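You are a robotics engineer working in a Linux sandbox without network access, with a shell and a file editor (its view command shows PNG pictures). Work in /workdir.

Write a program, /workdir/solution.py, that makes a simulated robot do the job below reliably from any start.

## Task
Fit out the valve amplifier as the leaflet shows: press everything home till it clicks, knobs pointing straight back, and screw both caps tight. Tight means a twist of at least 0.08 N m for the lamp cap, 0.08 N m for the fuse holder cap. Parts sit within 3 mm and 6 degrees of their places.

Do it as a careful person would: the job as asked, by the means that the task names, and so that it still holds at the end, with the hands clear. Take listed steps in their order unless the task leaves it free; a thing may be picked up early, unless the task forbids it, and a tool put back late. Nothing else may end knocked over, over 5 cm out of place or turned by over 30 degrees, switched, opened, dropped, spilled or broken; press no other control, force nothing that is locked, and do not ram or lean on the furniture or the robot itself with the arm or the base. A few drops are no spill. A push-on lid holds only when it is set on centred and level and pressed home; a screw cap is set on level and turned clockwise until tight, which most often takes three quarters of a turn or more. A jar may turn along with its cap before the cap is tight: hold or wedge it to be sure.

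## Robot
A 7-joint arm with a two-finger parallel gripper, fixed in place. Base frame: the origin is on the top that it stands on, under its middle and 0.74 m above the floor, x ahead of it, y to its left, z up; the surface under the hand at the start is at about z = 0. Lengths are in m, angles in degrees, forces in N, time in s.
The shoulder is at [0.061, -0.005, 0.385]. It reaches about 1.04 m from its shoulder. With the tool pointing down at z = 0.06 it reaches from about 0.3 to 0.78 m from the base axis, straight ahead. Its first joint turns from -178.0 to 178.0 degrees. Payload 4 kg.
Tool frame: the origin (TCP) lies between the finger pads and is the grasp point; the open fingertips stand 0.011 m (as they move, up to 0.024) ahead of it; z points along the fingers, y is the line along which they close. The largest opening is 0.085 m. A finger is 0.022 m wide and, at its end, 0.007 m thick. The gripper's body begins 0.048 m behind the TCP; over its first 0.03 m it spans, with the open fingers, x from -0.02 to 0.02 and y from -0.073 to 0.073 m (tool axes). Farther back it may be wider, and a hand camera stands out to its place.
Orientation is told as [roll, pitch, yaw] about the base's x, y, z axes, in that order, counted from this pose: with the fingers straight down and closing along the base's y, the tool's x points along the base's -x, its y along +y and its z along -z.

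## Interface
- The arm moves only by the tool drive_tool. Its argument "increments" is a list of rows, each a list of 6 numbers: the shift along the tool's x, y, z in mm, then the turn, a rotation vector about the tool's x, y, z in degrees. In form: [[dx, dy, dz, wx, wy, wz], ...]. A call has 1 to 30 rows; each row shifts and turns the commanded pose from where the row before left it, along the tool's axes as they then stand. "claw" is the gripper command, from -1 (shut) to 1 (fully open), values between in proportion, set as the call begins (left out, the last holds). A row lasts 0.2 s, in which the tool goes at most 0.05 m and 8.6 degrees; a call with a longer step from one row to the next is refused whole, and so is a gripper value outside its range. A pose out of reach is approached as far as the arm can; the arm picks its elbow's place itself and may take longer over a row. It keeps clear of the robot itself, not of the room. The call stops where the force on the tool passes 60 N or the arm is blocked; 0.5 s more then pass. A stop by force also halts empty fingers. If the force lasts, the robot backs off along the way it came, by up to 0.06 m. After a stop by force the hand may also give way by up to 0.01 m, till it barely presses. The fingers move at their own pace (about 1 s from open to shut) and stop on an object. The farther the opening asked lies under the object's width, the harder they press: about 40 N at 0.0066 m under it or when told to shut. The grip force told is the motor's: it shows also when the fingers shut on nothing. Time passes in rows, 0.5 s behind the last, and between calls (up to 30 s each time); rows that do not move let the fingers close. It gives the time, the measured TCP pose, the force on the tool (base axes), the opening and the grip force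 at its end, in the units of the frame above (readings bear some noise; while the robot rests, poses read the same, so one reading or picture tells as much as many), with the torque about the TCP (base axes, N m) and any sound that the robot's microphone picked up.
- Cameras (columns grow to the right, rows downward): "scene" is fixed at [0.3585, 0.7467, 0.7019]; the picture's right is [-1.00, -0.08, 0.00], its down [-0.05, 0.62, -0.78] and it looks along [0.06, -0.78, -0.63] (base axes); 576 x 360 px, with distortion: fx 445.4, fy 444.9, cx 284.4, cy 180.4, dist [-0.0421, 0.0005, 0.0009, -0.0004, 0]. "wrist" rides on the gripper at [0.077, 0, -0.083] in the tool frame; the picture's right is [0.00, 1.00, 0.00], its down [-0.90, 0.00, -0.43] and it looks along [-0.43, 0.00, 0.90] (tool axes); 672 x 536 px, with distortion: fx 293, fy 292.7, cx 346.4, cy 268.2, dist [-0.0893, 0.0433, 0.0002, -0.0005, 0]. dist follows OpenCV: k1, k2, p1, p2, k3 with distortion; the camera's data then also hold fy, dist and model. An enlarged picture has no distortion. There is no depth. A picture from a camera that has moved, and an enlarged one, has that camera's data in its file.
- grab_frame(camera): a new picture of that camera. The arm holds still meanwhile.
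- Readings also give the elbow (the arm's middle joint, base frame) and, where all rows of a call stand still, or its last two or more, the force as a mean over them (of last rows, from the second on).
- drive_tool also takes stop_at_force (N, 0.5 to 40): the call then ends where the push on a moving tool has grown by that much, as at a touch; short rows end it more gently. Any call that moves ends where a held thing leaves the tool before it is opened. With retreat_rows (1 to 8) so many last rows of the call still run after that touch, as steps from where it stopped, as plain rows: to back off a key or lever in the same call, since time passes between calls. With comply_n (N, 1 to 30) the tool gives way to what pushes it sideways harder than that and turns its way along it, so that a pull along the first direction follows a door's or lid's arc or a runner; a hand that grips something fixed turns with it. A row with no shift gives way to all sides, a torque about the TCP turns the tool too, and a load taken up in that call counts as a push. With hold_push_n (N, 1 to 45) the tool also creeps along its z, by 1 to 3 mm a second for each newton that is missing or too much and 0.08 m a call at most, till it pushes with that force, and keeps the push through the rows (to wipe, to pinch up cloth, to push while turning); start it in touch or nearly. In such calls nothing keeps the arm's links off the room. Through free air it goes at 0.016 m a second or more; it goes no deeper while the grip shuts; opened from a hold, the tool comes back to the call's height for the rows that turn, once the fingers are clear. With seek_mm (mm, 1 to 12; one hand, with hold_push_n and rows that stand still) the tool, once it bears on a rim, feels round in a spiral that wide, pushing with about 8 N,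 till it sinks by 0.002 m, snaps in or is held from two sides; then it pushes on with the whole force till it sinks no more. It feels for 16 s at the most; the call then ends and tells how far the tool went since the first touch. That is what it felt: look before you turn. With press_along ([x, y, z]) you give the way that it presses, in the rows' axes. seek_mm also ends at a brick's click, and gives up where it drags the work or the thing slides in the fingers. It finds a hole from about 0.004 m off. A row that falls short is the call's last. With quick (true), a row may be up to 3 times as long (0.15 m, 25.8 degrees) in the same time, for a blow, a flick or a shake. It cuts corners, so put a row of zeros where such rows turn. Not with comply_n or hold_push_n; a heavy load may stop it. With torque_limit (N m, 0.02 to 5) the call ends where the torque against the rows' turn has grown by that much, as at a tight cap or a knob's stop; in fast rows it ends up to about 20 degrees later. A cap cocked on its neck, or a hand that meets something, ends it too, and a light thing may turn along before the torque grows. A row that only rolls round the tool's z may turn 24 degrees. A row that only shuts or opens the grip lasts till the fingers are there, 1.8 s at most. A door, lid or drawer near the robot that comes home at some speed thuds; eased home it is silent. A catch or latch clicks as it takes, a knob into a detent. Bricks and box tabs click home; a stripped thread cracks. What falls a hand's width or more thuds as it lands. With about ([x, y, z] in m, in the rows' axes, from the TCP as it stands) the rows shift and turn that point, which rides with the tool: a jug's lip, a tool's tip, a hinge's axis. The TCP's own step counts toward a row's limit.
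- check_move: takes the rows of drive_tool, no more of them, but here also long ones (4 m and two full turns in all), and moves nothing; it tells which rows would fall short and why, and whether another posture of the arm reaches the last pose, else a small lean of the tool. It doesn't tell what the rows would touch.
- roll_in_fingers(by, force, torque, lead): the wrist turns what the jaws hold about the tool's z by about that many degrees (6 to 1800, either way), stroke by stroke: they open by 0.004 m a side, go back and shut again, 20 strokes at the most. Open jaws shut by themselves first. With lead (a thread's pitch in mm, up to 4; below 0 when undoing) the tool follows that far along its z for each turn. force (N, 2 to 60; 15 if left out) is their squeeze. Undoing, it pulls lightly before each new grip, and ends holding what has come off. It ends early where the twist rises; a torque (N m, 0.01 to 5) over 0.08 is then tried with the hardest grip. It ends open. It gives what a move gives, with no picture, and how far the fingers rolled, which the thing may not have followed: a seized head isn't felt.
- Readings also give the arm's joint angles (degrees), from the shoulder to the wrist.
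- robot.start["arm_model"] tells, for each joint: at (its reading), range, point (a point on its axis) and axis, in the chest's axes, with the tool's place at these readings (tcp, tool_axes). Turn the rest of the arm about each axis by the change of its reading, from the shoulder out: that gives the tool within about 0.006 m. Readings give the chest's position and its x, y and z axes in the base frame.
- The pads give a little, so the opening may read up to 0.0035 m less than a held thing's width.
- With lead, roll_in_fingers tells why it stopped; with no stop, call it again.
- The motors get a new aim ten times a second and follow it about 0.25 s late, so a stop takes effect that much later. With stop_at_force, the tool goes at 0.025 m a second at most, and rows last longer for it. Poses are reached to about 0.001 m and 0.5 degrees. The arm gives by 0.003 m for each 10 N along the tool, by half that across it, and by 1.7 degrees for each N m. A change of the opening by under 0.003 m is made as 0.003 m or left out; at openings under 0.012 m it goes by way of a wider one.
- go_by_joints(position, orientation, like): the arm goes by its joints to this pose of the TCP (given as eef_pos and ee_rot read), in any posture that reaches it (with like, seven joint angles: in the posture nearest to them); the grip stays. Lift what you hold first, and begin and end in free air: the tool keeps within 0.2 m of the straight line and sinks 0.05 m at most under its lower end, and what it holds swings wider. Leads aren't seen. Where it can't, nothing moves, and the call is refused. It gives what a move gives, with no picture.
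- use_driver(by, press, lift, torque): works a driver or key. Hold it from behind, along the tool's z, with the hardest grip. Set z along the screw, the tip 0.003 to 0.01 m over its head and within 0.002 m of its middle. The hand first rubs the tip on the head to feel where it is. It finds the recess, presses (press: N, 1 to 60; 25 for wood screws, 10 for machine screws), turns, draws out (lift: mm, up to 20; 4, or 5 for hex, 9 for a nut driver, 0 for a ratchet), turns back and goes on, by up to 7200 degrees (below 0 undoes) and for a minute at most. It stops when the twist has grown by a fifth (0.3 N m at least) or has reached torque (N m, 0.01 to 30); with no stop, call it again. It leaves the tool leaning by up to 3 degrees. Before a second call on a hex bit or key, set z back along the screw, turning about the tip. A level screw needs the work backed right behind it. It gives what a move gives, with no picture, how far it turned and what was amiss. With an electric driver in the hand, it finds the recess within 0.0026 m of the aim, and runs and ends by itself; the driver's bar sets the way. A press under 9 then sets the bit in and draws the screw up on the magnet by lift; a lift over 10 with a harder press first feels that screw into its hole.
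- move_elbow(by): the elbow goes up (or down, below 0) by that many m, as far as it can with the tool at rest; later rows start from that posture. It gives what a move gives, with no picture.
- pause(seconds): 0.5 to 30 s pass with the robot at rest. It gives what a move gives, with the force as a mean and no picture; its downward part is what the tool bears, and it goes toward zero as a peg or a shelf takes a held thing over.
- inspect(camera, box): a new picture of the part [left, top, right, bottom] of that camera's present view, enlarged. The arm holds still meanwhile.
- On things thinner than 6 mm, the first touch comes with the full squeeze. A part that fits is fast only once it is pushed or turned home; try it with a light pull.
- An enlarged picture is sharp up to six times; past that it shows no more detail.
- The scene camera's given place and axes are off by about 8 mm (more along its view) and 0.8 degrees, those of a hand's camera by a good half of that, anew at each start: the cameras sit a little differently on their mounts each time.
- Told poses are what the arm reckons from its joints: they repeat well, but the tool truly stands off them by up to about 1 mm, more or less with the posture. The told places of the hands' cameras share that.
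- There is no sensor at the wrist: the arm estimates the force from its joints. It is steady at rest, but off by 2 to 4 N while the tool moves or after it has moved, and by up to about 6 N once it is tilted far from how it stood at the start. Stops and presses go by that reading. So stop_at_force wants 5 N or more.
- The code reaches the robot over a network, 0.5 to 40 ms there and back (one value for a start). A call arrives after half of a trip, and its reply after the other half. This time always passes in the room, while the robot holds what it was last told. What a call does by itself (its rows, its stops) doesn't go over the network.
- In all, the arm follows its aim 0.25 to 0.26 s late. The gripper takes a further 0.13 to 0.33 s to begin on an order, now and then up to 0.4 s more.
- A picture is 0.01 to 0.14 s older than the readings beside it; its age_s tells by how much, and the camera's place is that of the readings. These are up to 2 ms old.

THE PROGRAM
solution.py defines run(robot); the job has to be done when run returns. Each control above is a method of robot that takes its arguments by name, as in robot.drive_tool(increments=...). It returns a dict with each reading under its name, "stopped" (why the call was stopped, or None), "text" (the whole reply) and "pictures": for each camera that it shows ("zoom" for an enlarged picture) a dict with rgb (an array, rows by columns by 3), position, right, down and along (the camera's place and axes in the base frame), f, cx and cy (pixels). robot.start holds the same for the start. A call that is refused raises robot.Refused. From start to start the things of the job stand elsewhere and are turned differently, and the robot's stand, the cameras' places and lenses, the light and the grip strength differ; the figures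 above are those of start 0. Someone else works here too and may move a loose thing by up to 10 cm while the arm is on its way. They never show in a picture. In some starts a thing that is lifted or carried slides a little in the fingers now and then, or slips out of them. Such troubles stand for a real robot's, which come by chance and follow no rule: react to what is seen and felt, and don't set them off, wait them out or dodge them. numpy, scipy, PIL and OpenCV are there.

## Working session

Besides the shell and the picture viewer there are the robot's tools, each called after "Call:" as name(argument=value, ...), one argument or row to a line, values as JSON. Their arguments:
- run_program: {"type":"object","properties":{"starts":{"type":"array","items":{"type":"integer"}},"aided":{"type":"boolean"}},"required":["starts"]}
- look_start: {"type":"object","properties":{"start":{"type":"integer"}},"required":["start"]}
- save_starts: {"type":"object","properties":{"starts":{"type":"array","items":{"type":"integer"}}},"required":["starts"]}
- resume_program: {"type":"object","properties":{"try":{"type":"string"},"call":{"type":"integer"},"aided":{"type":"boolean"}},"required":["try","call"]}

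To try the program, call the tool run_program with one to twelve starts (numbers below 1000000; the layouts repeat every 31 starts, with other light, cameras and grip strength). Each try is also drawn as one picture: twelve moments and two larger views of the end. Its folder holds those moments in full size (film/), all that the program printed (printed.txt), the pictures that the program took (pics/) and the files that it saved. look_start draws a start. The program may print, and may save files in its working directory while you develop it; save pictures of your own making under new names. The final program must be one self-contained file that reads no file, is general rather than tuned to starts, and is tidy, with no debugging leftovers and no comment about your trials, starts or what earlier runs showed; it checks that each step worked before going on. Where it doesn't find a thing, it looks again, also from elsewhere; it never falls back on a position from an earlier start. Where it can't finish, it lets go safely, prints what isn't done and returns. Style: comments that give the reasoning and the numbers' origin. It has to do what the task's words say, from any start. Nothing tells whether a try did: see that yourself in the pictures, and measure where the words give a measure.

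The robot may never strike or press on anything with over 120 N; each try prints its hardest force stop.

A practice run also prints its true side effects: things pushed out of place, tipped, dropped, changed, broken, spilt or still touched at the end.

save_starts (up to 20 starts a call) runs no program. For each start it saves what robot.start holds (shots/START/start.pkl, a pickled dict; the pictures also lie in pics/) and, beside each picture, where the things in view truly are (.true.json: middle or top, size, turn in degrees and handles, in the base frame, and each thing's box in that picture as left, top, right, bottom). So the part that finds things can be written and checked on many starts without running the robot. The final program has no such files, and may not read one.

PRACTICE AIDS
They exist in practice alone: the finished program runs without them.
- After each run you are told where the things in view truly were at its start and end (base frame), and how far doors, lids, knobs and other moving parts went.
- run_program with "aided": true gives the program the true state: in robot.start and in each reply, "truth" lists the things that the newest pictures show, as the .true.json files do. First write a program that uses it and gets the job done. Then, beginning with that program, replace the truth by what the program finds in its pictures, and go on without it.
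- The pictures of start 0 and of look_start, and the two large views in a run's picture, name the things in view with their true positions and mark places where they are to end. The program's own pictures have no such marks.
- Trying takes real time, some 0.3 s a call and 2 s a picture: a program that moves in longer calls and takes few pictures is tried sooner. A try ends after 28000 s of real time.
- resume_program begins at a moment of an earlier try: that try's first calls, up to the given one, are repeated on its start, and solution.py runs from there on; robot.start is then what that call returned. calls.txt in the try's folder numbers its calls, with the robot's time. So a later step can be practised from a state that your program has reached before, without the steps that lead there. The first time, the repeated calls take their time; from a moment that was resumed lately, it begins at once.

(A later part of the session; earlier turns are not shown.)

```bash
cd /workdir && ls -la . src dev runs && cat build.sh && cat src/10_geometry.py
```

```text
.:
total 80
drwxr-xr-x  9 agent agent  4096 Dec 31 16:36 .
drwxr-xr-x 22 root  root   4096 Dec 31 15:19 ..
-rwxr-xr-x  1 agent agent    84 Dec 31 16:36 build.sh
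drwxr-xr-x  2 agent agent  4096 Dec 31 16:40 dev
drwxr-xr-x  2 agent agent  4096 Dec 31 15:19 pics
drwxr-xr-x  9 agent agent  4096 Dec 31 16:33 runs
drwxr-xr-x 33 agent agent  4096 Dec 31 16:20 shots
-rw-r--r--  1 agent agent 35956 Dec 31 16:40 solution.py
drwxr-xr-x  2 agent agent  4096 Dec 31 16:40 src
drwxr-xr-x  3 agent agent  4096 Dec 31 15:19 start0
drwxr-xr-x  2 agent agent  4096 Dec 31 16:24 view

dev:
total 84
drwxr-xr-x 2 agent agent  4096 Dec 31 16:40 .
drwxr-xr-x 9 agent agent  4096 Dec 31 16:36 ..
-rw-r--r-- 1 agent agent  2232 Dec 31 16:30 ba.pkl
-rw-r--r-- 1 agent agent  1729 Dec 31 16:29 ba.py
-rw-r--r-- 1 agent agent  2699 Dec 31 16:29 ba2.py
-rw-r--r-- 1 agent agent  4842 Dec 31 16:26 base0.py
-rw-r--r-- 1 agent agent   491 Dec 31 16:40 data.py
-rw-r--r-- 1 agent agent  3022 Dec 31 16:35 prof.py
-rw-r--r-- 1 agent agent   810 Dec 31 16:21 sheet.py
-rw-r--r-- 1 agent agent 35956 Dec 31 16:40 sol.py
-rw-r--r-- 1 agent agent   980 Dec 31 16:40 t.py
-rw-r--r-- 1 agent agent  1821 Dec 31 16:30 views29.py

runs:
total 36
drwxr-xr-x 9 agent agent 4096 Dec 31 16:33 .
drwxr-xr-x 9 agent agent 4096 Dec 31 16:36 ..
drwxr-xr-x 4 agent agent 4096 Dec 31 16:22 003_start28
drwxr-xr-x 4 agent agent 4096 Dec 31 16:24 004_start28
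drwxr-xr-x 4 agent agent 4096 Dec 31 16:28 005_start29
drwxr-xr-x 4 agent agent 4096 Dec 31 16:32 006_start17
drwxr-xr-x 4 agent agent 4096 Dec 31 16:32 006_start26
drwxr-xr-x 4 agent agent 4096 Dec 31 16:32 006_start5
drwxr-xr-x 4 agent agent 4096 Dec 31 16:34 007_start29

src:
total 56
drwxr-xr-x 2 agent agent  4096 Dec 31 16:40 .
drwxr-xr-x 9 agent agent  4096 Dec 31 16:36 ..
-rw-r--r-- 1 agent agent  4206 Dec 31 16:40 10_geometry.py
-rw-r--r-- 1 agent agent 10531 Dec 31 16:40 20_robot.py
-rw-r--r-- 1 agent agent  6258 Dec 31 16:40 30_things.py
-rw-r--r-- 1 agent agent  9798 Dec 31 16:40 40_vision.py
-rw-r--r-- 1 agent agent  5163 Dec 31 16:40 50_arm.py
#!/bin/bash
cd /workdir; cat src/*.py > dev/sol.py; cat src/*.py "$@" > solution.py
import functools
import itertools
from dataclasses import dataclass, field

import cv2
import numpy as np
from scipy.spatial.transform import Rotation

MM = 1e-3
X, Y, UP = np.eye(3)
POINTING_DOWN = np.diag([-1.0, 1.0, -1.0])  # the tool's axes at roll = pitch = yaw = 0


class Trouble(Exception):
    """A step did not work out; the caller may look again and retry."""


# --------------------------------------------------------------------------------------
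# Geometry. Lengths are in m and angles in degrees, save in tables marked as mm.
# --------------------------------------------------------------------------------------

def norm(v):
    return np.linalg.norm(v, axis=-1)


def unit(v):
    v = np.asarray(v, float)
    return v / np.maximum(norm(v), 1e-12)[..., None]


def dot(a, b):
    return np.einsum("...i,...i->...", a, b)


def apply(rot, v):
    return np.einsum("...ij,...j->...i", rot, v)


def turn(rotvec):
    """Rotation matrices for rotation vectors, in any array shape."""
    rotvec = np.array(rotvec, float)
    flat = Rotation.from_rotvec(rotvec.reshape(-1, 3), degrees=True).as_matrix()
    return flat.reshape(rotvec.shape + (3,))


def about(axis, angle):
    """Rotation matrices about one unit axis, for an array of angles."""
    angle = np.radians(angle)[..., None, None]
    cross = np.cross(np.eye(3), axis)
    return np.eye(3) + np.sin(angle) * cross + (1 - np.cos(angle)) * (cross @ cross)


def rotvec_of(rot):
    return Rotation.from_matrix(rot).as_rotvec(degrees=True)


def heading(angle):
    a = np.radians(angle)
    return np.stack([np.cos(a), np.sin(a), 0 * a], -1)


def bearing(v):
    v = np.asarray(v)
    return np.degrees(np.arctan2(v[..., 1], v[..., 0]))


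def wrap(angle):
    return (angle + 180) % 360 - 180


def angle_between(a, b):
    return np.degrees(np.arccos(np.clip(dot(unit(a), unit(b)), -1, 1)))


def frame_along(axis):
    """Axes whose z is `axis`; x and y stay as near the base's as a plain tilt leaves them."""
    side = np.cross(UP, axis)
    side = np.where(norm(side)[..., None] < 1e-9, X, side)
    return turn(unit(side) * angle_between(UP, axis)[..., None])


def grid(*axes):
    """All combinations of the given values, one flat array for each argument."""
    return [a.ravel() for a in np.meshgrid(*[np.asarray(a, float) for a in axes], indexing="ij")]


class Pose:
    """A place and its axes, or an array of them."""

    def __init__(self, pos=(0, 0, 0), rot=np.eye(3)):
        pos, rot = np.asarray(pos, float), np.asarray(rot, float)
        shape = np.broadcast_shapes(pos.shape[:-1], rot.shape[:-2])
        self.pos = np.broadcast_to(pos, shape + (3,))
        self.rot = np.broadcast_to(rot, shape + (3, 3))

    def __matmul__(self, other):
        return Pose(self.pos + apply(self.rot, other.pos), self.rot @ other.rot)

    def __getitem__(self, index):
        return Pose(self.pos[index], self.rot[index])

    def __len__(self):
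        return len(self.pos)

    @property
    def axis(self):
        return self.rot[..., 2]

    @property
    def yaw(self):
        return bearing(self.rot[..., 0])

    def inverse(self):
        back = np.swapaxes(self.rot, -1, -2)
        return Pose(-apply(back, self.pos), back)

    def shifted(self, by):
        return Pose(self.pos + by, self.rot)

    def turned(self, rot, pivot):
        return Pose(pivot + apply(rot, self.pos - pivot), rot @ self.rot)

    def place(self, points):
        """Points given in these axes, in the outer ones (for an array of poses: pose by point)."""
        points = np.asarray(points, float)
        pos = self.pos if points.ndim == 1 else self.pos[..., None, :]
        return points @ np.swapaxes(self.rot, -1, -2) + pos

    def local(self, points):
        return (points - self.pos) @ self.rot

    def toward(self, other, share):
        """Poses at these shares of the straight way to another pose."""
        share = np.asarray(share, float)[..., None]
        return Pose(self.pos + share * (other.pos - self.pos),
                    self.rot @ turn(share * rotvec_of(self.rot.T @ other.rot)))


def level_pose(x, y, z, yaw):
    return Pose(np.stack(np.broadcast_arrays(x, y, z), -1), about(UP, yaw))
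```

```bash
cd /workdir && cat src/20_robot.py src/30_things.py
```

```text
# --------------------------------------------------------------------------------------
# The arm's links and the hand's shape
# --------------------------------------------------------------------------------------

# Link lengths and sideways offsets follow from the joint axes in robot.start["arm_model"].
SHOULDER = np.array([0.060, 0.0, 0.385])
UPPER_ARM, FOREARM, WRIST_TO_TCP = 0.4208, 0.3143, 0.3098
SHOULDER_ASIDE, ELBOW_ASIDE = -0.0118, 0.0128
# The joints' ranges, less some room for corrections. The elbow (joint 4, 145 degrees) keeps
# the wrist 0.245 m from the shoulder, so places near the base need a leaning tool.
JOINT_LIMIT = np.array([165, 118, 165, 143, 160, 110, 165])


def tool_pose(q):
    """The tool's pose at these joint angles."""
    q = np.moveaxis(np.asarray(q, float), -1, 0)
    shoulder = about(UP, q[0]) @ about(Y, q[1])
    upper = shoulder @ about(UP, -q[2])
    fore = upper @ about(Y, q[3])
    rot = fore @ about(UP, -q[4]) @ about(Y, q[5]) @ about(UP, 180 - q[6])
    return Pose(SHOULDER + SHOULDER_ASIDE * shoulder[..., 1] + upper @ [0, ELBOW_ASIDE, UPPER_ARM]
                + FOREARM * fore[..., 2] + WRIST_TO_TCP * rot[..., 2], rot)


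def all_postures(tool, swivels):
    """Joint angles for tool poses: (pose, choice, joint), with joint 3 at each of `swivels` and
    the wrist bent either way; and how awkward each is (infinite where it is out of range)."""
    wrist = (tool.pos - WRIST_TO_TCP * tool.axis - SHOULDER)[..., None, :]
    s3, c3 = np.sin(np.radians(swivels)), np.cos(np.radians(swivels))
    # The wrist's distance from the shoulder is a * cos(q4) + b * sin(q4) + a constant.
    a, b = 2 * UPPER_ARM * FOREARM, -2 * SHOULDER_ASIDE * FOREARM * s3
    rest = (dot(wrist, wrist) - UPPER_ARM ** 2 - FOREARM ** 2 - SHOULDER_ASIDE ** 2
            - ELBOW_ASIDE ** 2 - 2 * SHOULDER_ASIDE * ELBOW_ASIDE * c3)
    q4 = np.arctan2(b, a) + np.arccos(np.clip(rest / np.hypot(a, b), -1, 1))
    ahead = FOREARM * np.sin(q4) * c3 + ELBOW_ASIDE * s3
    aside = SHOULDER_ASIDE + ELBOW_ASIDE * c3 - FOREARM * np.sin(q4) * s3
    out = np.sqrt(np.maximum(dot(wrist[..., :2], wrist[..., :2]) - aside ** 2, 0))
    q1 = bearing(wrist) - np.degrees(np.arctan2(aside, out))
    q2 = np.degrees(np.arctan2(out, wrist[..., 2])
                    - np.arctan2(ahead, UPPER_ARM + FOREARM * np.cos(q4)))
    q3, q4 = swivels + 0 * q4, np.degrees(q4)
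    fore = about(UP, q1) @ about(Y, q2) @ about(UP, -q3) @ about(Y, q4)
    m = np.swapaxes(fore, -1, -2) @ tool.rot[..., None, :, :]
    q5, q6 = -bearing(m[..., 2]), angle_between(m[..., 2], UP)
    q7 = 180 - np.degrees(np.arctan2(m[..., 2, 1], -m[..., 2, 0]))
    q = wrap(np.concatenate([np.stack([q1, q2, q3, q4, q5, q6, q7], -1),
                             np.stack([q1, q2, q3, q4, q5 + 180, -q6, q7 + 180], -1)], -2))
    # A straight wrist is harmless while joint 6 can still pitch the tool (joint 5 near 0).
    nimble = np.hypot(np.sin(np.radians(q[..., 5])), 0.4 * np.cos(np.radians(q[..., 4])))
    room = JOINT_LIMIT - np.abs(q)
    cost = ((q[..., 2] / 40) ** 2 + (q[..., 4] / 110) ** 2 + 4 * np.maximum(0, 0.4 - nimble)
            + (np.maximum(0, 1 - room[..., 4:] / 25) ** 2).sum(-1))
    fine = (room > 0).all(-1) & (q[..., 3] > 15) & (nimble > 0.2) & (np.tile(out, 2) > 0.05)
    return q, np.where(fine, cost, np.inf)


def posture(tool, near=None):
    """The handiest joint angles for tool poses, and their cost; `near` favours like angles."""
    q, cost = all_postures(tool, np.array([0, 5, -5, 11, -11, 19, -19, 29, -29, 41, -41, 55, -55.]))
    if near is not None:
        cost = cost + norm(q - near) / 60
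    best = cost.argmin(-1)[..., None]
    return (np.take_along_axis(q, best[..., None], -2)[..., 0, :],
            np.take_along_axis(cost, best, -1)[..., 0])


def tip_reach(width):
    """How far the fingertips stand ahead of the TCP: they swing on links 57.5 mm long, which
    gives the 11 mm (open) to 24 mm (nearly shut) that the robot's description names."""
    return np.sqrt(0.0575 ** 2 - (width / 2 - 0.0057) ** 2) - 0.033


def hand_blocks(width):
    """The hand as convex blocks: (corners in the tool's frame, spacing of test points).
    Sizes in mm, from the robot's description and from pictures of the hand."""
    gap, tip = width / 2 / MM, tip_reach(width) / MM
    swing = np.arcsin(37 / 57.5) - np.arcsin((gap - 5.7) / 57.5)
    knuckle_y, knuckle_z = 30.6 + 31.8 * np.cos(swing - 0.13), -83.5 + 31.8 * np.sin(swing - 0.13)
    finger = [  # two cross-sections each: (half width in x, least y, greatest y, z); spacing
        ((11, gap, gap + 7, tip), (11, gap, gap + 7.5, tip - 11), 3.7),
        ((11, gap, gap + 12, tip - 11), (11, gap, gap + 15, tip - 34), 6),
        ((14, gap, gap + 17, tip - 34), (14, gap + 2, gap + 31, tip - 46), 8),
        ((20, gap + 1, gap + 14, tip - 41), (20, 6, 22, -78), 11),
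        ((14, gap + 18, gap + 31, tip - 48), (14, knuckle_y - 7, knuckle_y + 9, knuckle_z - 6), 11)]
    blocks = []
    for (near, far, spacing), side in itertools.product(finger, (1, -1)):
        blocks.append(([(x * half, side * y, z) for half, low, high, z in (near, far)
                        for y in (low, high) for x in (-1, 1)], spacing))
    for (xs, ys, zs), spacing in [
            (((-20, 20), (-42, 42), (-62, -90)), 13),     # palm
            (((-36, 36), (-38, 38), (-80, -140)), 16),    # the gripper's round base
            (((-54, -36), (-16, 16), (-84, -120)), 12),   # plug opposite the camera
            (((36, 66), (-8, 8), (-88, -118)), 14),       # camera's bracket
            (((62, 99), (-15, 15), (-76, -113)), 12),     # camera
            (((36, 76), (-47, 47), (-140, -182)), 20)]:   # housing on the wrist
        blocks.append(([(x, y, z) for z in zs for y in ys for x in xs], spacing))
    return [(np.array(corners, float) * MM, spacing * MM) for corners, spacing in blocks]


def clustered(balls, size=20):
    """Balls (x, y, z, radius) in compact groups of equal size, by halving again and again."""
    if len(balls) <= size:
        return np.resize(balls, (1, size, 4))
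    balls = balls[balls[:, np.ptp(balls[:, :3], axis=0).argmax()].argsort()]
    half = size * -(-len(balls) // (2 * size))
    return np.concatenate([clustered(balls[:half], size), clustered(balls[half:], size)])


@functools.lru_cache(64)
def hand_balls(width):
    """Groups of balls that cover the hand and the wrist, for tests of clearance.
    Coarser blocks get larger balls, so that nothing slips through between them."""
    balls = []
    for corners, spacing in hand_blocks(width):
        cube = corners.reshape(2, 2, 2, 3)
        counts = [int(np.ceil(norm(np.diff(cube, axis=k)).max() / spacing)) + 1 for k in range(3)]
        shares = np.stack(grid(*[np.linspace(0, 1, n) for n in counts]), -1)
        shares = shares[((shares == 0) | (shares == 1)).any(1)]
        weights = [np.stack([1 - s, s], -1) for s in shares.T]
        points = np.einsum("na,nb,nc,abcd->nd", *weights, cube)
        balls.append(np.c_[points, np.full(len(points), max(0, spacing - 4 * MM) / 4)])
    wrist = [(0, 0, -z, 0.048) for z in np.arange(0.16, 0.28, 0.025)] + [(0, 0, -WRIST_TO_TCP, 0.075)]
    return np.concatenate([clustered(np.vstack(balls)), clustered(np.array(wrist))])


# --------------------------------------------------------------------------------------
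# Pictures
# --------------------------------------------------------------------------------------

# The wrist camera as it is told, in the tool's frame (columns: right, down, along).
CAMERA_MOUNT = Pose([0.077, 0, -0.083], about(Y, -25.47) @ about(UP, 90))


def sample(image, px):
    """Bilinear samples of an image at pixel places of any array shape; 0 outside it."""
    flat = px.reshape(-1, 2).astype(np.float32)
    padded = np.zeros((-(-max(len(flat), 1) // 1024) * 1024, 2), np.float32)
    padded[:len(flat)] = flat
    values = cv2.remap(image, padded.reshape(-1, 1024, 2), None, cv2.INTER_LINEAR)
    return values.reshape(len(padded), -1)[:len(flat)].reshape(px.shape[:-1] + image.shape[2:])


class Picture:
    """A picture from the wrist camera. `mount_error` takes the told pose to the true one."""

    def __init__(self, data, mount_error, width):
        self.rgb = np.asarray(data["rgb"])
        axes = np.stack([data["right"], data["down"], data["along"]], -1)
        self.told = Pose(data["position"], Rotation.from_matrix(axes).as_matrix())
        self.tool = self.told @ CAMERA_MOUNT.inverse()
        self.pose = self.told @ mount_error
        self.focal = np.array([data["f"], data.get("fy", data["f"])])
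        self.centre = np.array([data["cx"], data["cy"]]) - 0.5  # told from the pixels' corners
        self.dist = np.array(data.get("dist", np.zeros(5)), float)
        self.size = np.array(self.rgb.shape[1::-1])
        self.open = np.full(self.rgb.shape[:2], 1, np.float32)  # 0 where the hand is in the way
        for corners, _ in hand_blocks(width)[:12]:
            self.hide(self.tool.place(corners), 4 * MM)
        # The square root evens out edges in shade and in glare.
        self.tone = cv2.GaussianBlur(np.sqrt(self.rgb.astype(np.float32)), (0, 0), 0.7)
        dx, dy = (cv2.Sobel(self.tone, -1, *order, scale=1 / 8) for order in ((1, 0), (0, 1)))
        self.tensor = np.dstack([dot(dx, dx), dot(dx, dy), dot(dy, dy)])
        self.grain = max(float(np.median(np.sqrt(self.tensor[..., 0] + self.tensor[..., 2]))), 0.03)

    def project(self, points, pose=None):
        local = (pose or self.pose).local(points)
        xy = np.clip(local[..., :2] / np.maximum(local[..., 2:], 1e-3), -3, 3)
        if self.dist.any():
            k1, k2, p1, p2 = self.dist[:4]
            r2 = np.minimum(dot(xy, xy), 3)[..., None]
            xy = xy * (1 + k1 * r2 + k2 * r2 ** 2 + 2 * (xy @ [p2, p1])[..., None]) + r2 * [p2, p1]
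        return xy * self.focal + self.centre

    def pixel_size(self, point):
        return self.pose.local(point)[..., 2] / self.focal[0]

    def hide(self, points, margin):
        """Leaves out of later measurements what a convex body with these corners covers."""
        points = (points[:, None] + margin * np.vstack([np.eye(3), -np.eye(3)])).reshape(-1, 3)
        px = self.project(points[self.pose.local(points)[:, 2] > 5 * MM])
        if len(px) > 2:
            cv2.fillConvexPoly(self.open, cv2.convexHull(px.round().astype(np.int32)), 0)

    def shows(self, px):
        inside = ((px > 3) & (px < self.size - 4)).all(-1)
        return inside & (sample(self.open, px) > 0.99)


# --------------------------------------------------------------------------------------
# Solids, for tests of clearance and of sight
# --------------------------------------------------------------------------------------

def outside(gaps):
    """Signed distance from the gaps to a solid's faces along its own axes."""
    return norm(np.maximum(gaps, 0)) + np.minimum(gaps.max(-1), 0)


class Box:
    def __init__(self, frame, low, high):
        """`low` and `high` are opposite corners in the frame's axes, in mm."""
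        low, high = np.array(low) * MM, np.array(high) * MM
        self.pose, self.half = frame @ Pose((low + high) / 2), (high - low) / 2

    def distance(self, points):
        return outside(np.abs(self.pose.local(points)) - self.half)


class Rod:
    def __init__(self, frame, x, y, radius, low, high):
        """A cylinder along the frame's z, in mm."""
        self.pose = frame @ Pose(np.array([x, y, (low + high) / 2]) * MM)
        self.half = np.array([radius, (high - low) / 2]) * MM

    def distance(self, points):
        local = self.pose.local(points)
        return outside(np.stack([norm(local[..., :2]), np.abs(local[..., 2])], -1) - self.half)


def distance_to(solids, points):
    return functools.reduce(np.minimum, (solid.distance(points) for solid in solids),
                            np.full(points.shape[:-1], np.inf))


def clearance(solids, poses, groups, enough=15 * MM):
    """The least gap between the solids and groups of balls that ride with each of the poses.
    Gaps above `enough` are not worked out."""
    middles = groups[..., :3].mean(1)
    spans = (norm(groups[..., :3] - middles[:, None]) + groups[..., 3]).max(1)
    middles = poses.place(middles)
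    gaps = np.full(len(poses), enough)
    for solid in solids:
        pose, group = np.nonzero(solid.distance(middles) - spans < gaps[:, None])
        if len(pose):
            near = solid.distance(poses[pose].place(groups[group, :, :3])) - groups[group, :, 3]
            np.minimum.at(gaps, pose, near.min(1))
    return gaps


def in_sight(solids, points, eye):
    """Whether no solid stands between the points and the eye. Low things hide only what is close."""
    steps = np.array([2.5, 4, 6, 9, 13, 18, 24, 31, 40, 50, 62, 76]) * MM
    way = points[:, None] + unit(eye - points)[:, None] * steps[:, None]
    middle = way.reshape(-1, 3).mean(0)
    span = norm(way - middle).max()
    return distance_to([s for s in solids if s.distance(middle) < span], way).min(1) > -0.3 * MM


# --------------------------------------------------------------------------------------
# The things of the job. All sizes are in mm, measured in pictures from several sides.
# --------------------------------------------------------------------------------------

def ring(x, y, z, radius, spacing):
    """Points and tangents of a level circle, given in mm."""
    out = heading(np.linspace(0, 360, max(12, int(2 * np.pi * radius / spacing)), endpoint=False))
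    return (np.array([x, y, z]) + radius * out) * MM, np.cross(UP, out)


def rectangle(x, y, z, length, width, spacing):
    """Points and tangents of a level rectangle about (x, y), given in mm."""
    points, tangents = [], []
    for along, across, run, off in ((X, Y, length, width), (Y, X, width, length)):
        steps = np.linspace(2 - run / 2, run / 2 - 2, max(2, int(run / spacing)))[:, None]
        for side in (-1, 1):
            points.append(np.array([x, y, z]) + steps * along + side * off / 2 * across)
            tangents.append(np.tile(along, (len(steps), 1)))
    return np.vstack(points) * MM, np.vstack(tangents)


def joined(edges):
    return tuple(np.vstack(column) for column in zip(*edges))


@dataclass(eq=False)
class Fixture:
    """Something that stands on the bench and holds parts. Its frame lies on the bench top."""
    name: str
    top: float    # height of its main face
    size: tuple   # length and width
    edges: tuple  # points and tangents of the edges that pictures show
    boxes: list = field(default_factory=list)  # (low corner, high corner)
    rods: list = field(default_factory=list)   # (x, y, radius, bottom, top)

    def solids(self, pose):
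        x, y = np.array(self.size) / 2
        boxes = [((-x, -y, 0), (x, y, self.top))] + self.boxes
        return [Box(pose, *box) for box in boxes] + [Rod(pose, *rod) for rod in self.rods]


# The chassis: x runs from the GAIN end to the FUSE end, y to the back (the transformers' side).
SHAFTS = [(-155 + 44 * i, -68) for i in range(6)]
PREAMP_SOCKETS = [(-150, -2), (-95, -2), (-40, -2)]
BIG_SOCKETS = [(25, -2), (87, -2), (150, -2)]
LAMP_HOLDER, FUSE_HOLDER = (115, -68), (162, -68)
CHASSIS = Fixture(
    "chassis", 52, (380, 200),
    joined([rectangle(0, 0, 52, 372, 192, 5)]
           + [ring(*at, *zr, 3) for at in PREAMP_SOCKETS for zr in ((52, 16.4), (70, 11.8))]
           + [ring(*at, *zr, 3) for at in BIG_SOCKETS for zr in ((52, 20), (64.4, 16), (62.8, 10.4))]
           + [ring(*at, 63.6, 3, 2) for at in SHAFTS]
           + [ring(*LAMP_HOLDER, *zr, 3) for zr in ((58, 11), (66, 8), (64.8, 5.2))]
           + [ring(*FUSE_HOLDER, *zr, 3) for zr in ((52, 10.5), (68, 10.5), (76, 7))]
           + [ring(-60, 68, 101.6, 16.4, 3)]
           + [ring(x, y, 52.5, 3, 2) for x in (-180, 180) for y in (-90, 90)]),
    boxes=[((-18, 47, 52), (48, 94, 108)), ((85, 44, 52), (165, 96, 114))],
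    rods=([(*at, 12.3, 52, 70) for at in PREAMP_SOCKETS] + [(*at, 16, 52, 64.5) for at in BIG_SOCKETS]
          + [(*at, 3, 52, 65) for at in SHAFTS] + [(-60, 68, 16.5, 52, 102)]
          + [(*LAMP_HOLDER, 11, 52, 58), (*LAMP_HOLDER, 8, 52, 66),
             (*FUSE_HOLDER, 10.5, 52, 68), (*FUSE_HOLDER, 7, 52, 76)]))

# The felt tray, with a drilled block for the fuse and the bulb at its front.
FUSE_HOLE, BULB_HOLE = (30, -72), (70, -72)
TRAY = Fixture("tray", 8, (196, 186),
               joined([rectangle(0, 0, 8, 191, 181, 4), rectangle(50, -72, 18, 76, 28, 3)]),
               boxes=[((12, -86, 8), (88, -58, 18))])

# The wooden rack for the valves, with the small holes at its front.
SMALL_HOLES = [(x, -32) for x in (-60, 0, 60)]
LARGE_HOLES = [(x, 30) for x in (-60, 0, 60)]
RACK = Fixture("rack", 20, (176, 124), rectangle(0, 0, 20, 176, 124, 3))
```

```bash
cd /workdir && cat src/40_vision.py src/50_arm.py
```

```text
# --------------------------------------------------------------------------------------
# Finding and fitting edges
# --------------------------------------------------------------------------------------

def edge_normals(picture, points, tangents, pose=None):
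    """Pixel places of edge points, and the unit normals of the edges there."""
    px = picture.project(points, pose)
    along = unit(picture.project(points + 0.1 * MM * tangents, pose) - px)
    return px, along[..., ::-1] * [1, -1]


def edge_strength(picture, px, normals):
    """How steeply the picture changes across the normals, less what it changes along the edges."""
    xx, xy, yy = np.moveaxis(sample(picture.tensor, px), -1, 0)
    nx, ny = np.moveaxis(normals, -1, 0)
    across = xx * nx * nx + 2 * xy * nx * ny + yy * ny * ny
    return np.sqrt(np.maximum(0, 3 * across - 2 * (xx + yy)))


def nearest_edges(picture, px, normals, reach):
    """For each point, the offset (pixels) to the best edge within reach, and its weight (0 to 1)."""
    offsets = np.arange(-np.ceil(reach + 1), np.ceil(reach + 1) + 0.1, 0.5)
    strength = edge_strength(picture, px[:, None] + offsets[:, None] * normals[:, None],
                             normals[:, None])
    before, here, after = strength[:, :-2], strength[:, 1:-1], strength[:, 2:]
    worth = np.where((here > before) & (here >= after), here, 0)
    best = (np.sqrt(worth) * np.exp(-(offsets[1:-1] / reach) ** 2)).argmax(1)
    before, here, after, worth = (a[np.arange(len(px)), best] for a in (before, here, after, worth))
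    fine = 0.25 * (after - before) / np.maximum(2 * here - before - after, 1e-9)
    weight = worth ** 2 / (worth ** 2 + (3 * picture.grain) ** 2)
    return offsets[1:-1][best] + np.clip(fine, -0.5, 0.5), weight


def fit_edges(pictures, state, edges, spread, reaches):
    """Fits a model's edges to pictures, by weighted least squares with ever smaller reach.

    state(x, picture) gives the model's pose and the camera's for parameters x, which start at
    0 and are expected to stay within `spread`. edges(picture, pose) gives the points and
    tangents in sight, in the model's frame. `reaches` are the distances in mm that an edge may
    be off, round by round. Returns x, the share of points that lie on an edge, and x's covariance.
    """
    spread = np.asarray(spread, float)
    x, support, curvature = np.zeros(len(spread)), 0.0, np.eye(len(spread))
    for reach in reaches:
        rows, gaps, weights, hits = [], [], [], []
        for picture in pictures:
            pose, camera = state(x, picture)
            points, tangents = edges(picture, pose)
            px, normals = edge_normals(picture, pose.place(points), tangents @ pose.rot.T, camera)
            seen = picture.shows(px)
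            if seen.sum() < 4:
                continue
            points, px, normals = points[seen], px[seen], normals[seen]
            pixel = np.median(picture.pixel_size(pose.place(points)))
            reach_px = max(reach * MM / pixel, 1.5)
            offsets, weight = nearest_edges(picture, px, normals, reach_px)
            nudged = [state(x + step, picture) for step in np.diag(spread * 1e-3)]
            slopes = [dot(picture.project(p.place(points), c) - px, normals) * 1e3 for p, c in nudged]
            # Neighbouring points share their errors, so each counts as good to 2/3 of the reach.
            rows.append(np.transpose(slopes) / (reach_px / 1.5))
            gaps.append(offsets / (reach_px / 1.5))
            weights.append(weight)
            hits.append(weight * (np.abs(offsets) < max(0.4 * MM / pixel, 1.0)))
        if not rows:
            return x, 0.0, np.diag(spread ** 2)
        rows, gaps, weights = np.vstack(rows), np.concatenate(gaps), np.concatenate(weights)
        step = np.zeros(len(x))
        for _ in range(4):
            trusted = rows.T * (weights / (1 + (2 * (gaps - rows @ step)) ** 2))
            curvature = trusted @ rows + np.eye(len(x))
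            step = np.linalg.solve(curvature, trusted @ gaps - x / spread)
        x, support = x + step * spread, float(np.concatenate(hits).mean())
    return x, support, np.linalg.inv(curvature) * np.outer(spread, spread)


class Plan:
    """A level grid over part of the bench, onto which pictures are laid as if seen from above."""

    def __init__(self, middle, half, cell):
        self.cell, self.low = cell, np.array(middle[:2]) - half
        self.count = int(round(2 * half / cell))
        steps = np.arange(self.count) * cell
        self.xy = self.low + np.stack(np.meshgrid(steps, steps), -1)

    def index(self, points):
        """Column and row (as fractions) of points."""
        return (np.asarray(points)[..., :2] - self.low) / self.cell

    def lay(self, picture, z):
        """The picture's tones on the level plane at this height, and where it shows that plane."""
        px = picture.project(np.dstack([self.xy, np.full(self.xy.shape[:2], z)]))
        blur = 0.4 * self.cell / max(picture.pixel_size(np.r_[self.xy.mean((0, 1)), z]), 1e-5)
        tone = cv2.GaussianBlur(picture.tone, (0, 0), min(blur, 3)) if blur > 0.6 else picture.tone
        return sample(tone, px), picture.shows(px)

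    def edge_field(self, pictures, z):
        """Mean edge direction of the pictures on a plane, as a vector of twice the angle (so an
        edge's sign does not count). Its length nears 1 for any clear edge, whatever the contrast."""
        total, views = 0, 0
        for picture in pictures:
            tone, seen = self.lay(picture, z)
            seen = cv2.erode(seen.astype(np.uint8), np.ones((5, 5)))
            dx, dy = (cv2.Sobel(tone, -1, *order, scale=1 / 8) for order in ((1, 0), (0, 1)))
            xx, xy, yy = dot(dx, dx), dot(dx, dy), dot(dy, dy)
            total = total + np.dstack([xx - yy, 2 * xy]) * (seen / (xx + yy + 0.25 ** 2))[..., None]
            views = views + seen
        return (total / np.maximum(views, min(len(pictures), 1.5))[..., None]).astype(np.float32)

    def match(self, field, edges, yaws):
        """For each cell, the best agreement (up to 1) of a flat pattern of edges, and its yaw."""
        points, tangents = edges
        half = int(norm(points[:, :2]).max() / self.cell) + 2
        best, best_yaw = np.full(field.shape[:2], -1, np.float32), np.zeros(field.shape[:2])
        for yaw in yaws:
            column, row = np.round((points @ about(UP, yaw).T)[:, :2] / self.cell).astype(int).T + half
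            doubled = heading(2 * (bearing(tangents) + yaw + 90)) / len(points)
            score = 0
            for channel in range(2):
                kernel = np.zeros((2 * half + 1,) * 2, np.float32)
                np.add.at(kernel, (row, column), doubled[:, channel])
                score = score + cv2.filter2D(field[..., channel], -1, kernel,
                                             borderType=cv2.BORDER_CONSTANT)
            best_yaw[score > best] = yaw
            best = np.maximum(best, score)
        return best, best_yaw

    def peaks(self, score, apart, most):
        """Rows and columns of the highest cells that are at least `apart` from higher ones."""
        size = 2 * int(apart / self.cell) + 1
        rows, columns = np.nonzero((score == cv2.dilate(score, np.ones((size, size)))) & (score > 0))
        order = np.argsort(-score[rows, columns])[:most]
        return list(zip(rows[order], columns[order]))


def moved_level(pose, x):
    """A pose shifted by x[:3] (mm) and turned about the upright by x[3]."""
    return Pose(pose.pos + x[:3] * MM, about(UP, x[3]) @ pose.rot)


def fixture_edges(fixture, others=()):
    """The `edges` function of fit_edges for a fixture; what is in sight is worked out once."""
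    in_view = {}

    def edges(picture, pose):
        if picture not in in_view:
            in_view[picture] = in_sight(fixture.solids(pose) + list(others),
                                        pose.place(fixture.edges[0]), picture.pose.pos)
        return tuple(column[in_view[picture]] for column in fixture.edges)
    return edges


def fit_fixture(pictures, fixture, pose, others=(), reaches=(3, 2, 1, 0.6), rise=0.5):
    """A fixture's pose after fitting its edges, and the share of them that was found."""
    x, support, _ = fit_edges(pictures, lambda x, picture: (moved_level(pose, x), picture.pose),
                              fixture_edges(fixture, others), [10, 10, rise, 4], reaches)
    return moved_level(pose, x), support


def search_fixture(pictures, fixture, plan, bench, others=(), rise=0.5):
    """The best-fitting pose of a fixture anywhere on the plan, and its support."""
    field = plan.edge_field(pictures, bench + fixture.top * MM)
    field = cv2.GaussianBlur(field, (0, 0), 0.8)
    low = np.abs(fixture.edges[0][:, 2] / MM - fixture.top) < 14
    score, yaws = plan.match(field, tuple(column[low] for column in fixture.edges), np.arange(0, 360, 2))
    fits = [fit_fixture(pictures, fixture, level_pose(*plan.xy[cell], bench, yaws[cell] + flip),
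                        others, (6, 4, 3, 2, 1), rise)
            for cell in plan.peaks(score, 0.02, 2) for flip in (0, 180)]
    return max(fits, key=lambda fit: fit[1], default=(None, 0))


def calibrate(pictures, chassis):
    """The camera's true place on its mount, and the chassis's pose, from pictures of the chassis
    taken with the tool turned and leaning different ways. Also gives the edges' support."""
    def mount_error(x):
        return Pose(x[4:7] * MM, turn(x[7:10]))

    x, support, _ = fit_edges(
        pictures, lambda x, picture: (moved_level(chassis, x), picture.told @ mount_error(x)),
        fixture_edges(CHASSIS), [10, 10, 3, 2, 5, 5, 5, 0.6, 0.6, 0.6],
        (12, 9, 7, 5, 4, 3, 2, 1.5, 1, 0.7, 0.5, 0.5))
    return mount_error(x), moved_level(chassis, x), support


# --------------------------------------------------------------------------------------
# Driving the arm
# --------------------------------------------------------------------------------------

FULLY_OPEN = 0.085
STILL = [0.0] * 6


class Arm:
    """The robot's controls in terms of poses. All poses are in the frame that the wrist camera's
    told places are in; the tool's readings stand off that by a small constant, which is added."""

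    def __init__(self, robot):
        self.robot, self.reading = robot, robot.start
        self.mount_error = Pose()
        self.offset = np.zeros(3)
        self.offset = (Picture(robot.start["pictures"]["wrist"], Pose(), FULLY_OPEN).tool.pos
                       - self.tool.pos)
        self.lens = robot.start["pictures"]["wrist"]
        self.aim = self.tool  # the commanded pose, which the next rows start from
        self.clicks = 0

    @property
    def tool(self):
        rot = Rotation.from_euler("xyz", self.reading["ee_rot"], degrees=True).as_matrix()
        return Pose(self.reading["eef_pos"] + self.offset, rot @ POINTING_DOWN)

    @property
    def joints(self):
        return np.array(self.reading["joint angles"], float)

    @property
    def width(self):
        return float(self.reading["width"])

    def call(self, control, **arguments):
        self.reading = getattr(self.robot, control)(**arguments)
        self.clicks += "click" in self.reading["text"].lower()
        return self.reading

    def follow(self, poses, rest=0, **options):
        """Drives through the poses, one row each. Returns why it was stopped, or None."""
        rows = []
        for pose in poses:
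            step = self.aim.inverse() @ pose
            rows.append([*map(float, step.pos / MM), *map(float, rotvec_of(step.rot))])
            self.aim = pose
        rows += [STILL] * rest
        for first in range(0, len(rows), 30):
            stopped = self.call("drive_tool", increments=rows[first:first + 30], **options)["stopped"]
            if stopped or "hold_push_n" in options or "comply_n" in options:
                self.aim = self.tool
            if stopped:
                return stopped
        return None

    def glide(self, goal, step=0.03, **options):
        """Drives straight to a pose in rows of at most `step` (and 7 degrees)."""
        rows = max(norm(goal.pos - self.aim.pos) / step, norm(rotvec_of(self.aim.rot.T @ goal.rot)) / 7)
        rows = max(1, int(np.ceil(rows)))
        return self.follow(list(self.aim.toward(goal, np.arange(1, rows + 1) / rows)), **options)

    def settle(self, goal, within=0.35 * MM):
        """The joints stick and slip by up to 1 mm, so steer out what a level move left over."""
        for _ in range(4):
            miss = goal.pos - self.tool.pos
            if norm(miss * [1, 1, 0.5]) < within:
                break
            self.follow([self.aim.shifted(0.8 * miss)], rest=1)

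    def set_posture(self, goal, q):
        """Goes to a pose by the joints, which unlike rows also sets the elbow and the wrist."""
        angles = Rotation.from_matrix(goal.rot @ POINTING_DOWN).as_euler("xyz", degrees=True)
        try:
            stopped = self.call("go_by_joints", position=(goal.pos - self.offset).tolist(),
                                orientation=angles.tolist(), like=q.tolist())["stopped"]
        except self.robot.Refused as refusal:
            raise Trouble(f"no way to the pose ({refusal})") from None
        self.aim = self.tool if stopped else goal
        return stopped

    def open_to(self, width):
        self.follow([], rest=1, claw=float(np.clip(2 * width / FULLY_OPEN - 1, -1, 1)))

    def picture(self):
        data = self.robot.grab_frame(camera="wrist")["pictures"]["wrist"]
        return Picture(data, self.mount_error, self.width)

    def pixels(self, points, tool):
        """Where points lie in the wrist camera's picture at tool poses, distortion aside."""
        local = (tool @ CAMERA_MOUNT @ self.mount_error).inverse().place(points)
        xy = local[..., :2] / np.maximum(local[..., 2:], 1e-3)
        return xy * self.lens["f"] + [self.lens["cx"], self.lens["cy"]]

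    def close_up(self, point, radius):
        """An enlarged picture of the ball about a point."""
        camera = self.tool @ CAMERA_MOUNT
        rim = point + radius * np.vstack([camera.rot.T[:2], -camera.rot.T[:2]])
        middle = np.array([self.lens["cx"], self.lens["cy"]])
        xy = (self.pixels(rim, self.tool) - middle) / self.lens["f"]
        r2 = np.minimum(dot(xy, xy), 2)[:, None]
        px = middle + self.lens["f"] * xy * (1 + self.lens["dist"][0] * r2 + self.lens["dist"][1] * r2 ** 2)
        size = np.array(self.lens["rgb"].shape[1::-1])
        # Past six times an enlarged picture shows no more detail.
        half = size / 2 * np.clip((np.ptp(px, axis=0) / size).max(), 1 / 6, 0.9)
        middle = np.clip((px.min(0) + px.max(0)) / 2, half, size - half)
        box = np.round(np.r_[middle - half, middle + half]).astype(int).tolist()
        data = self.robot.inspect(camera="wrist", box=box)["pictures"]["zoom"]
        return Picture(data, self.mount_error, self.width)
```

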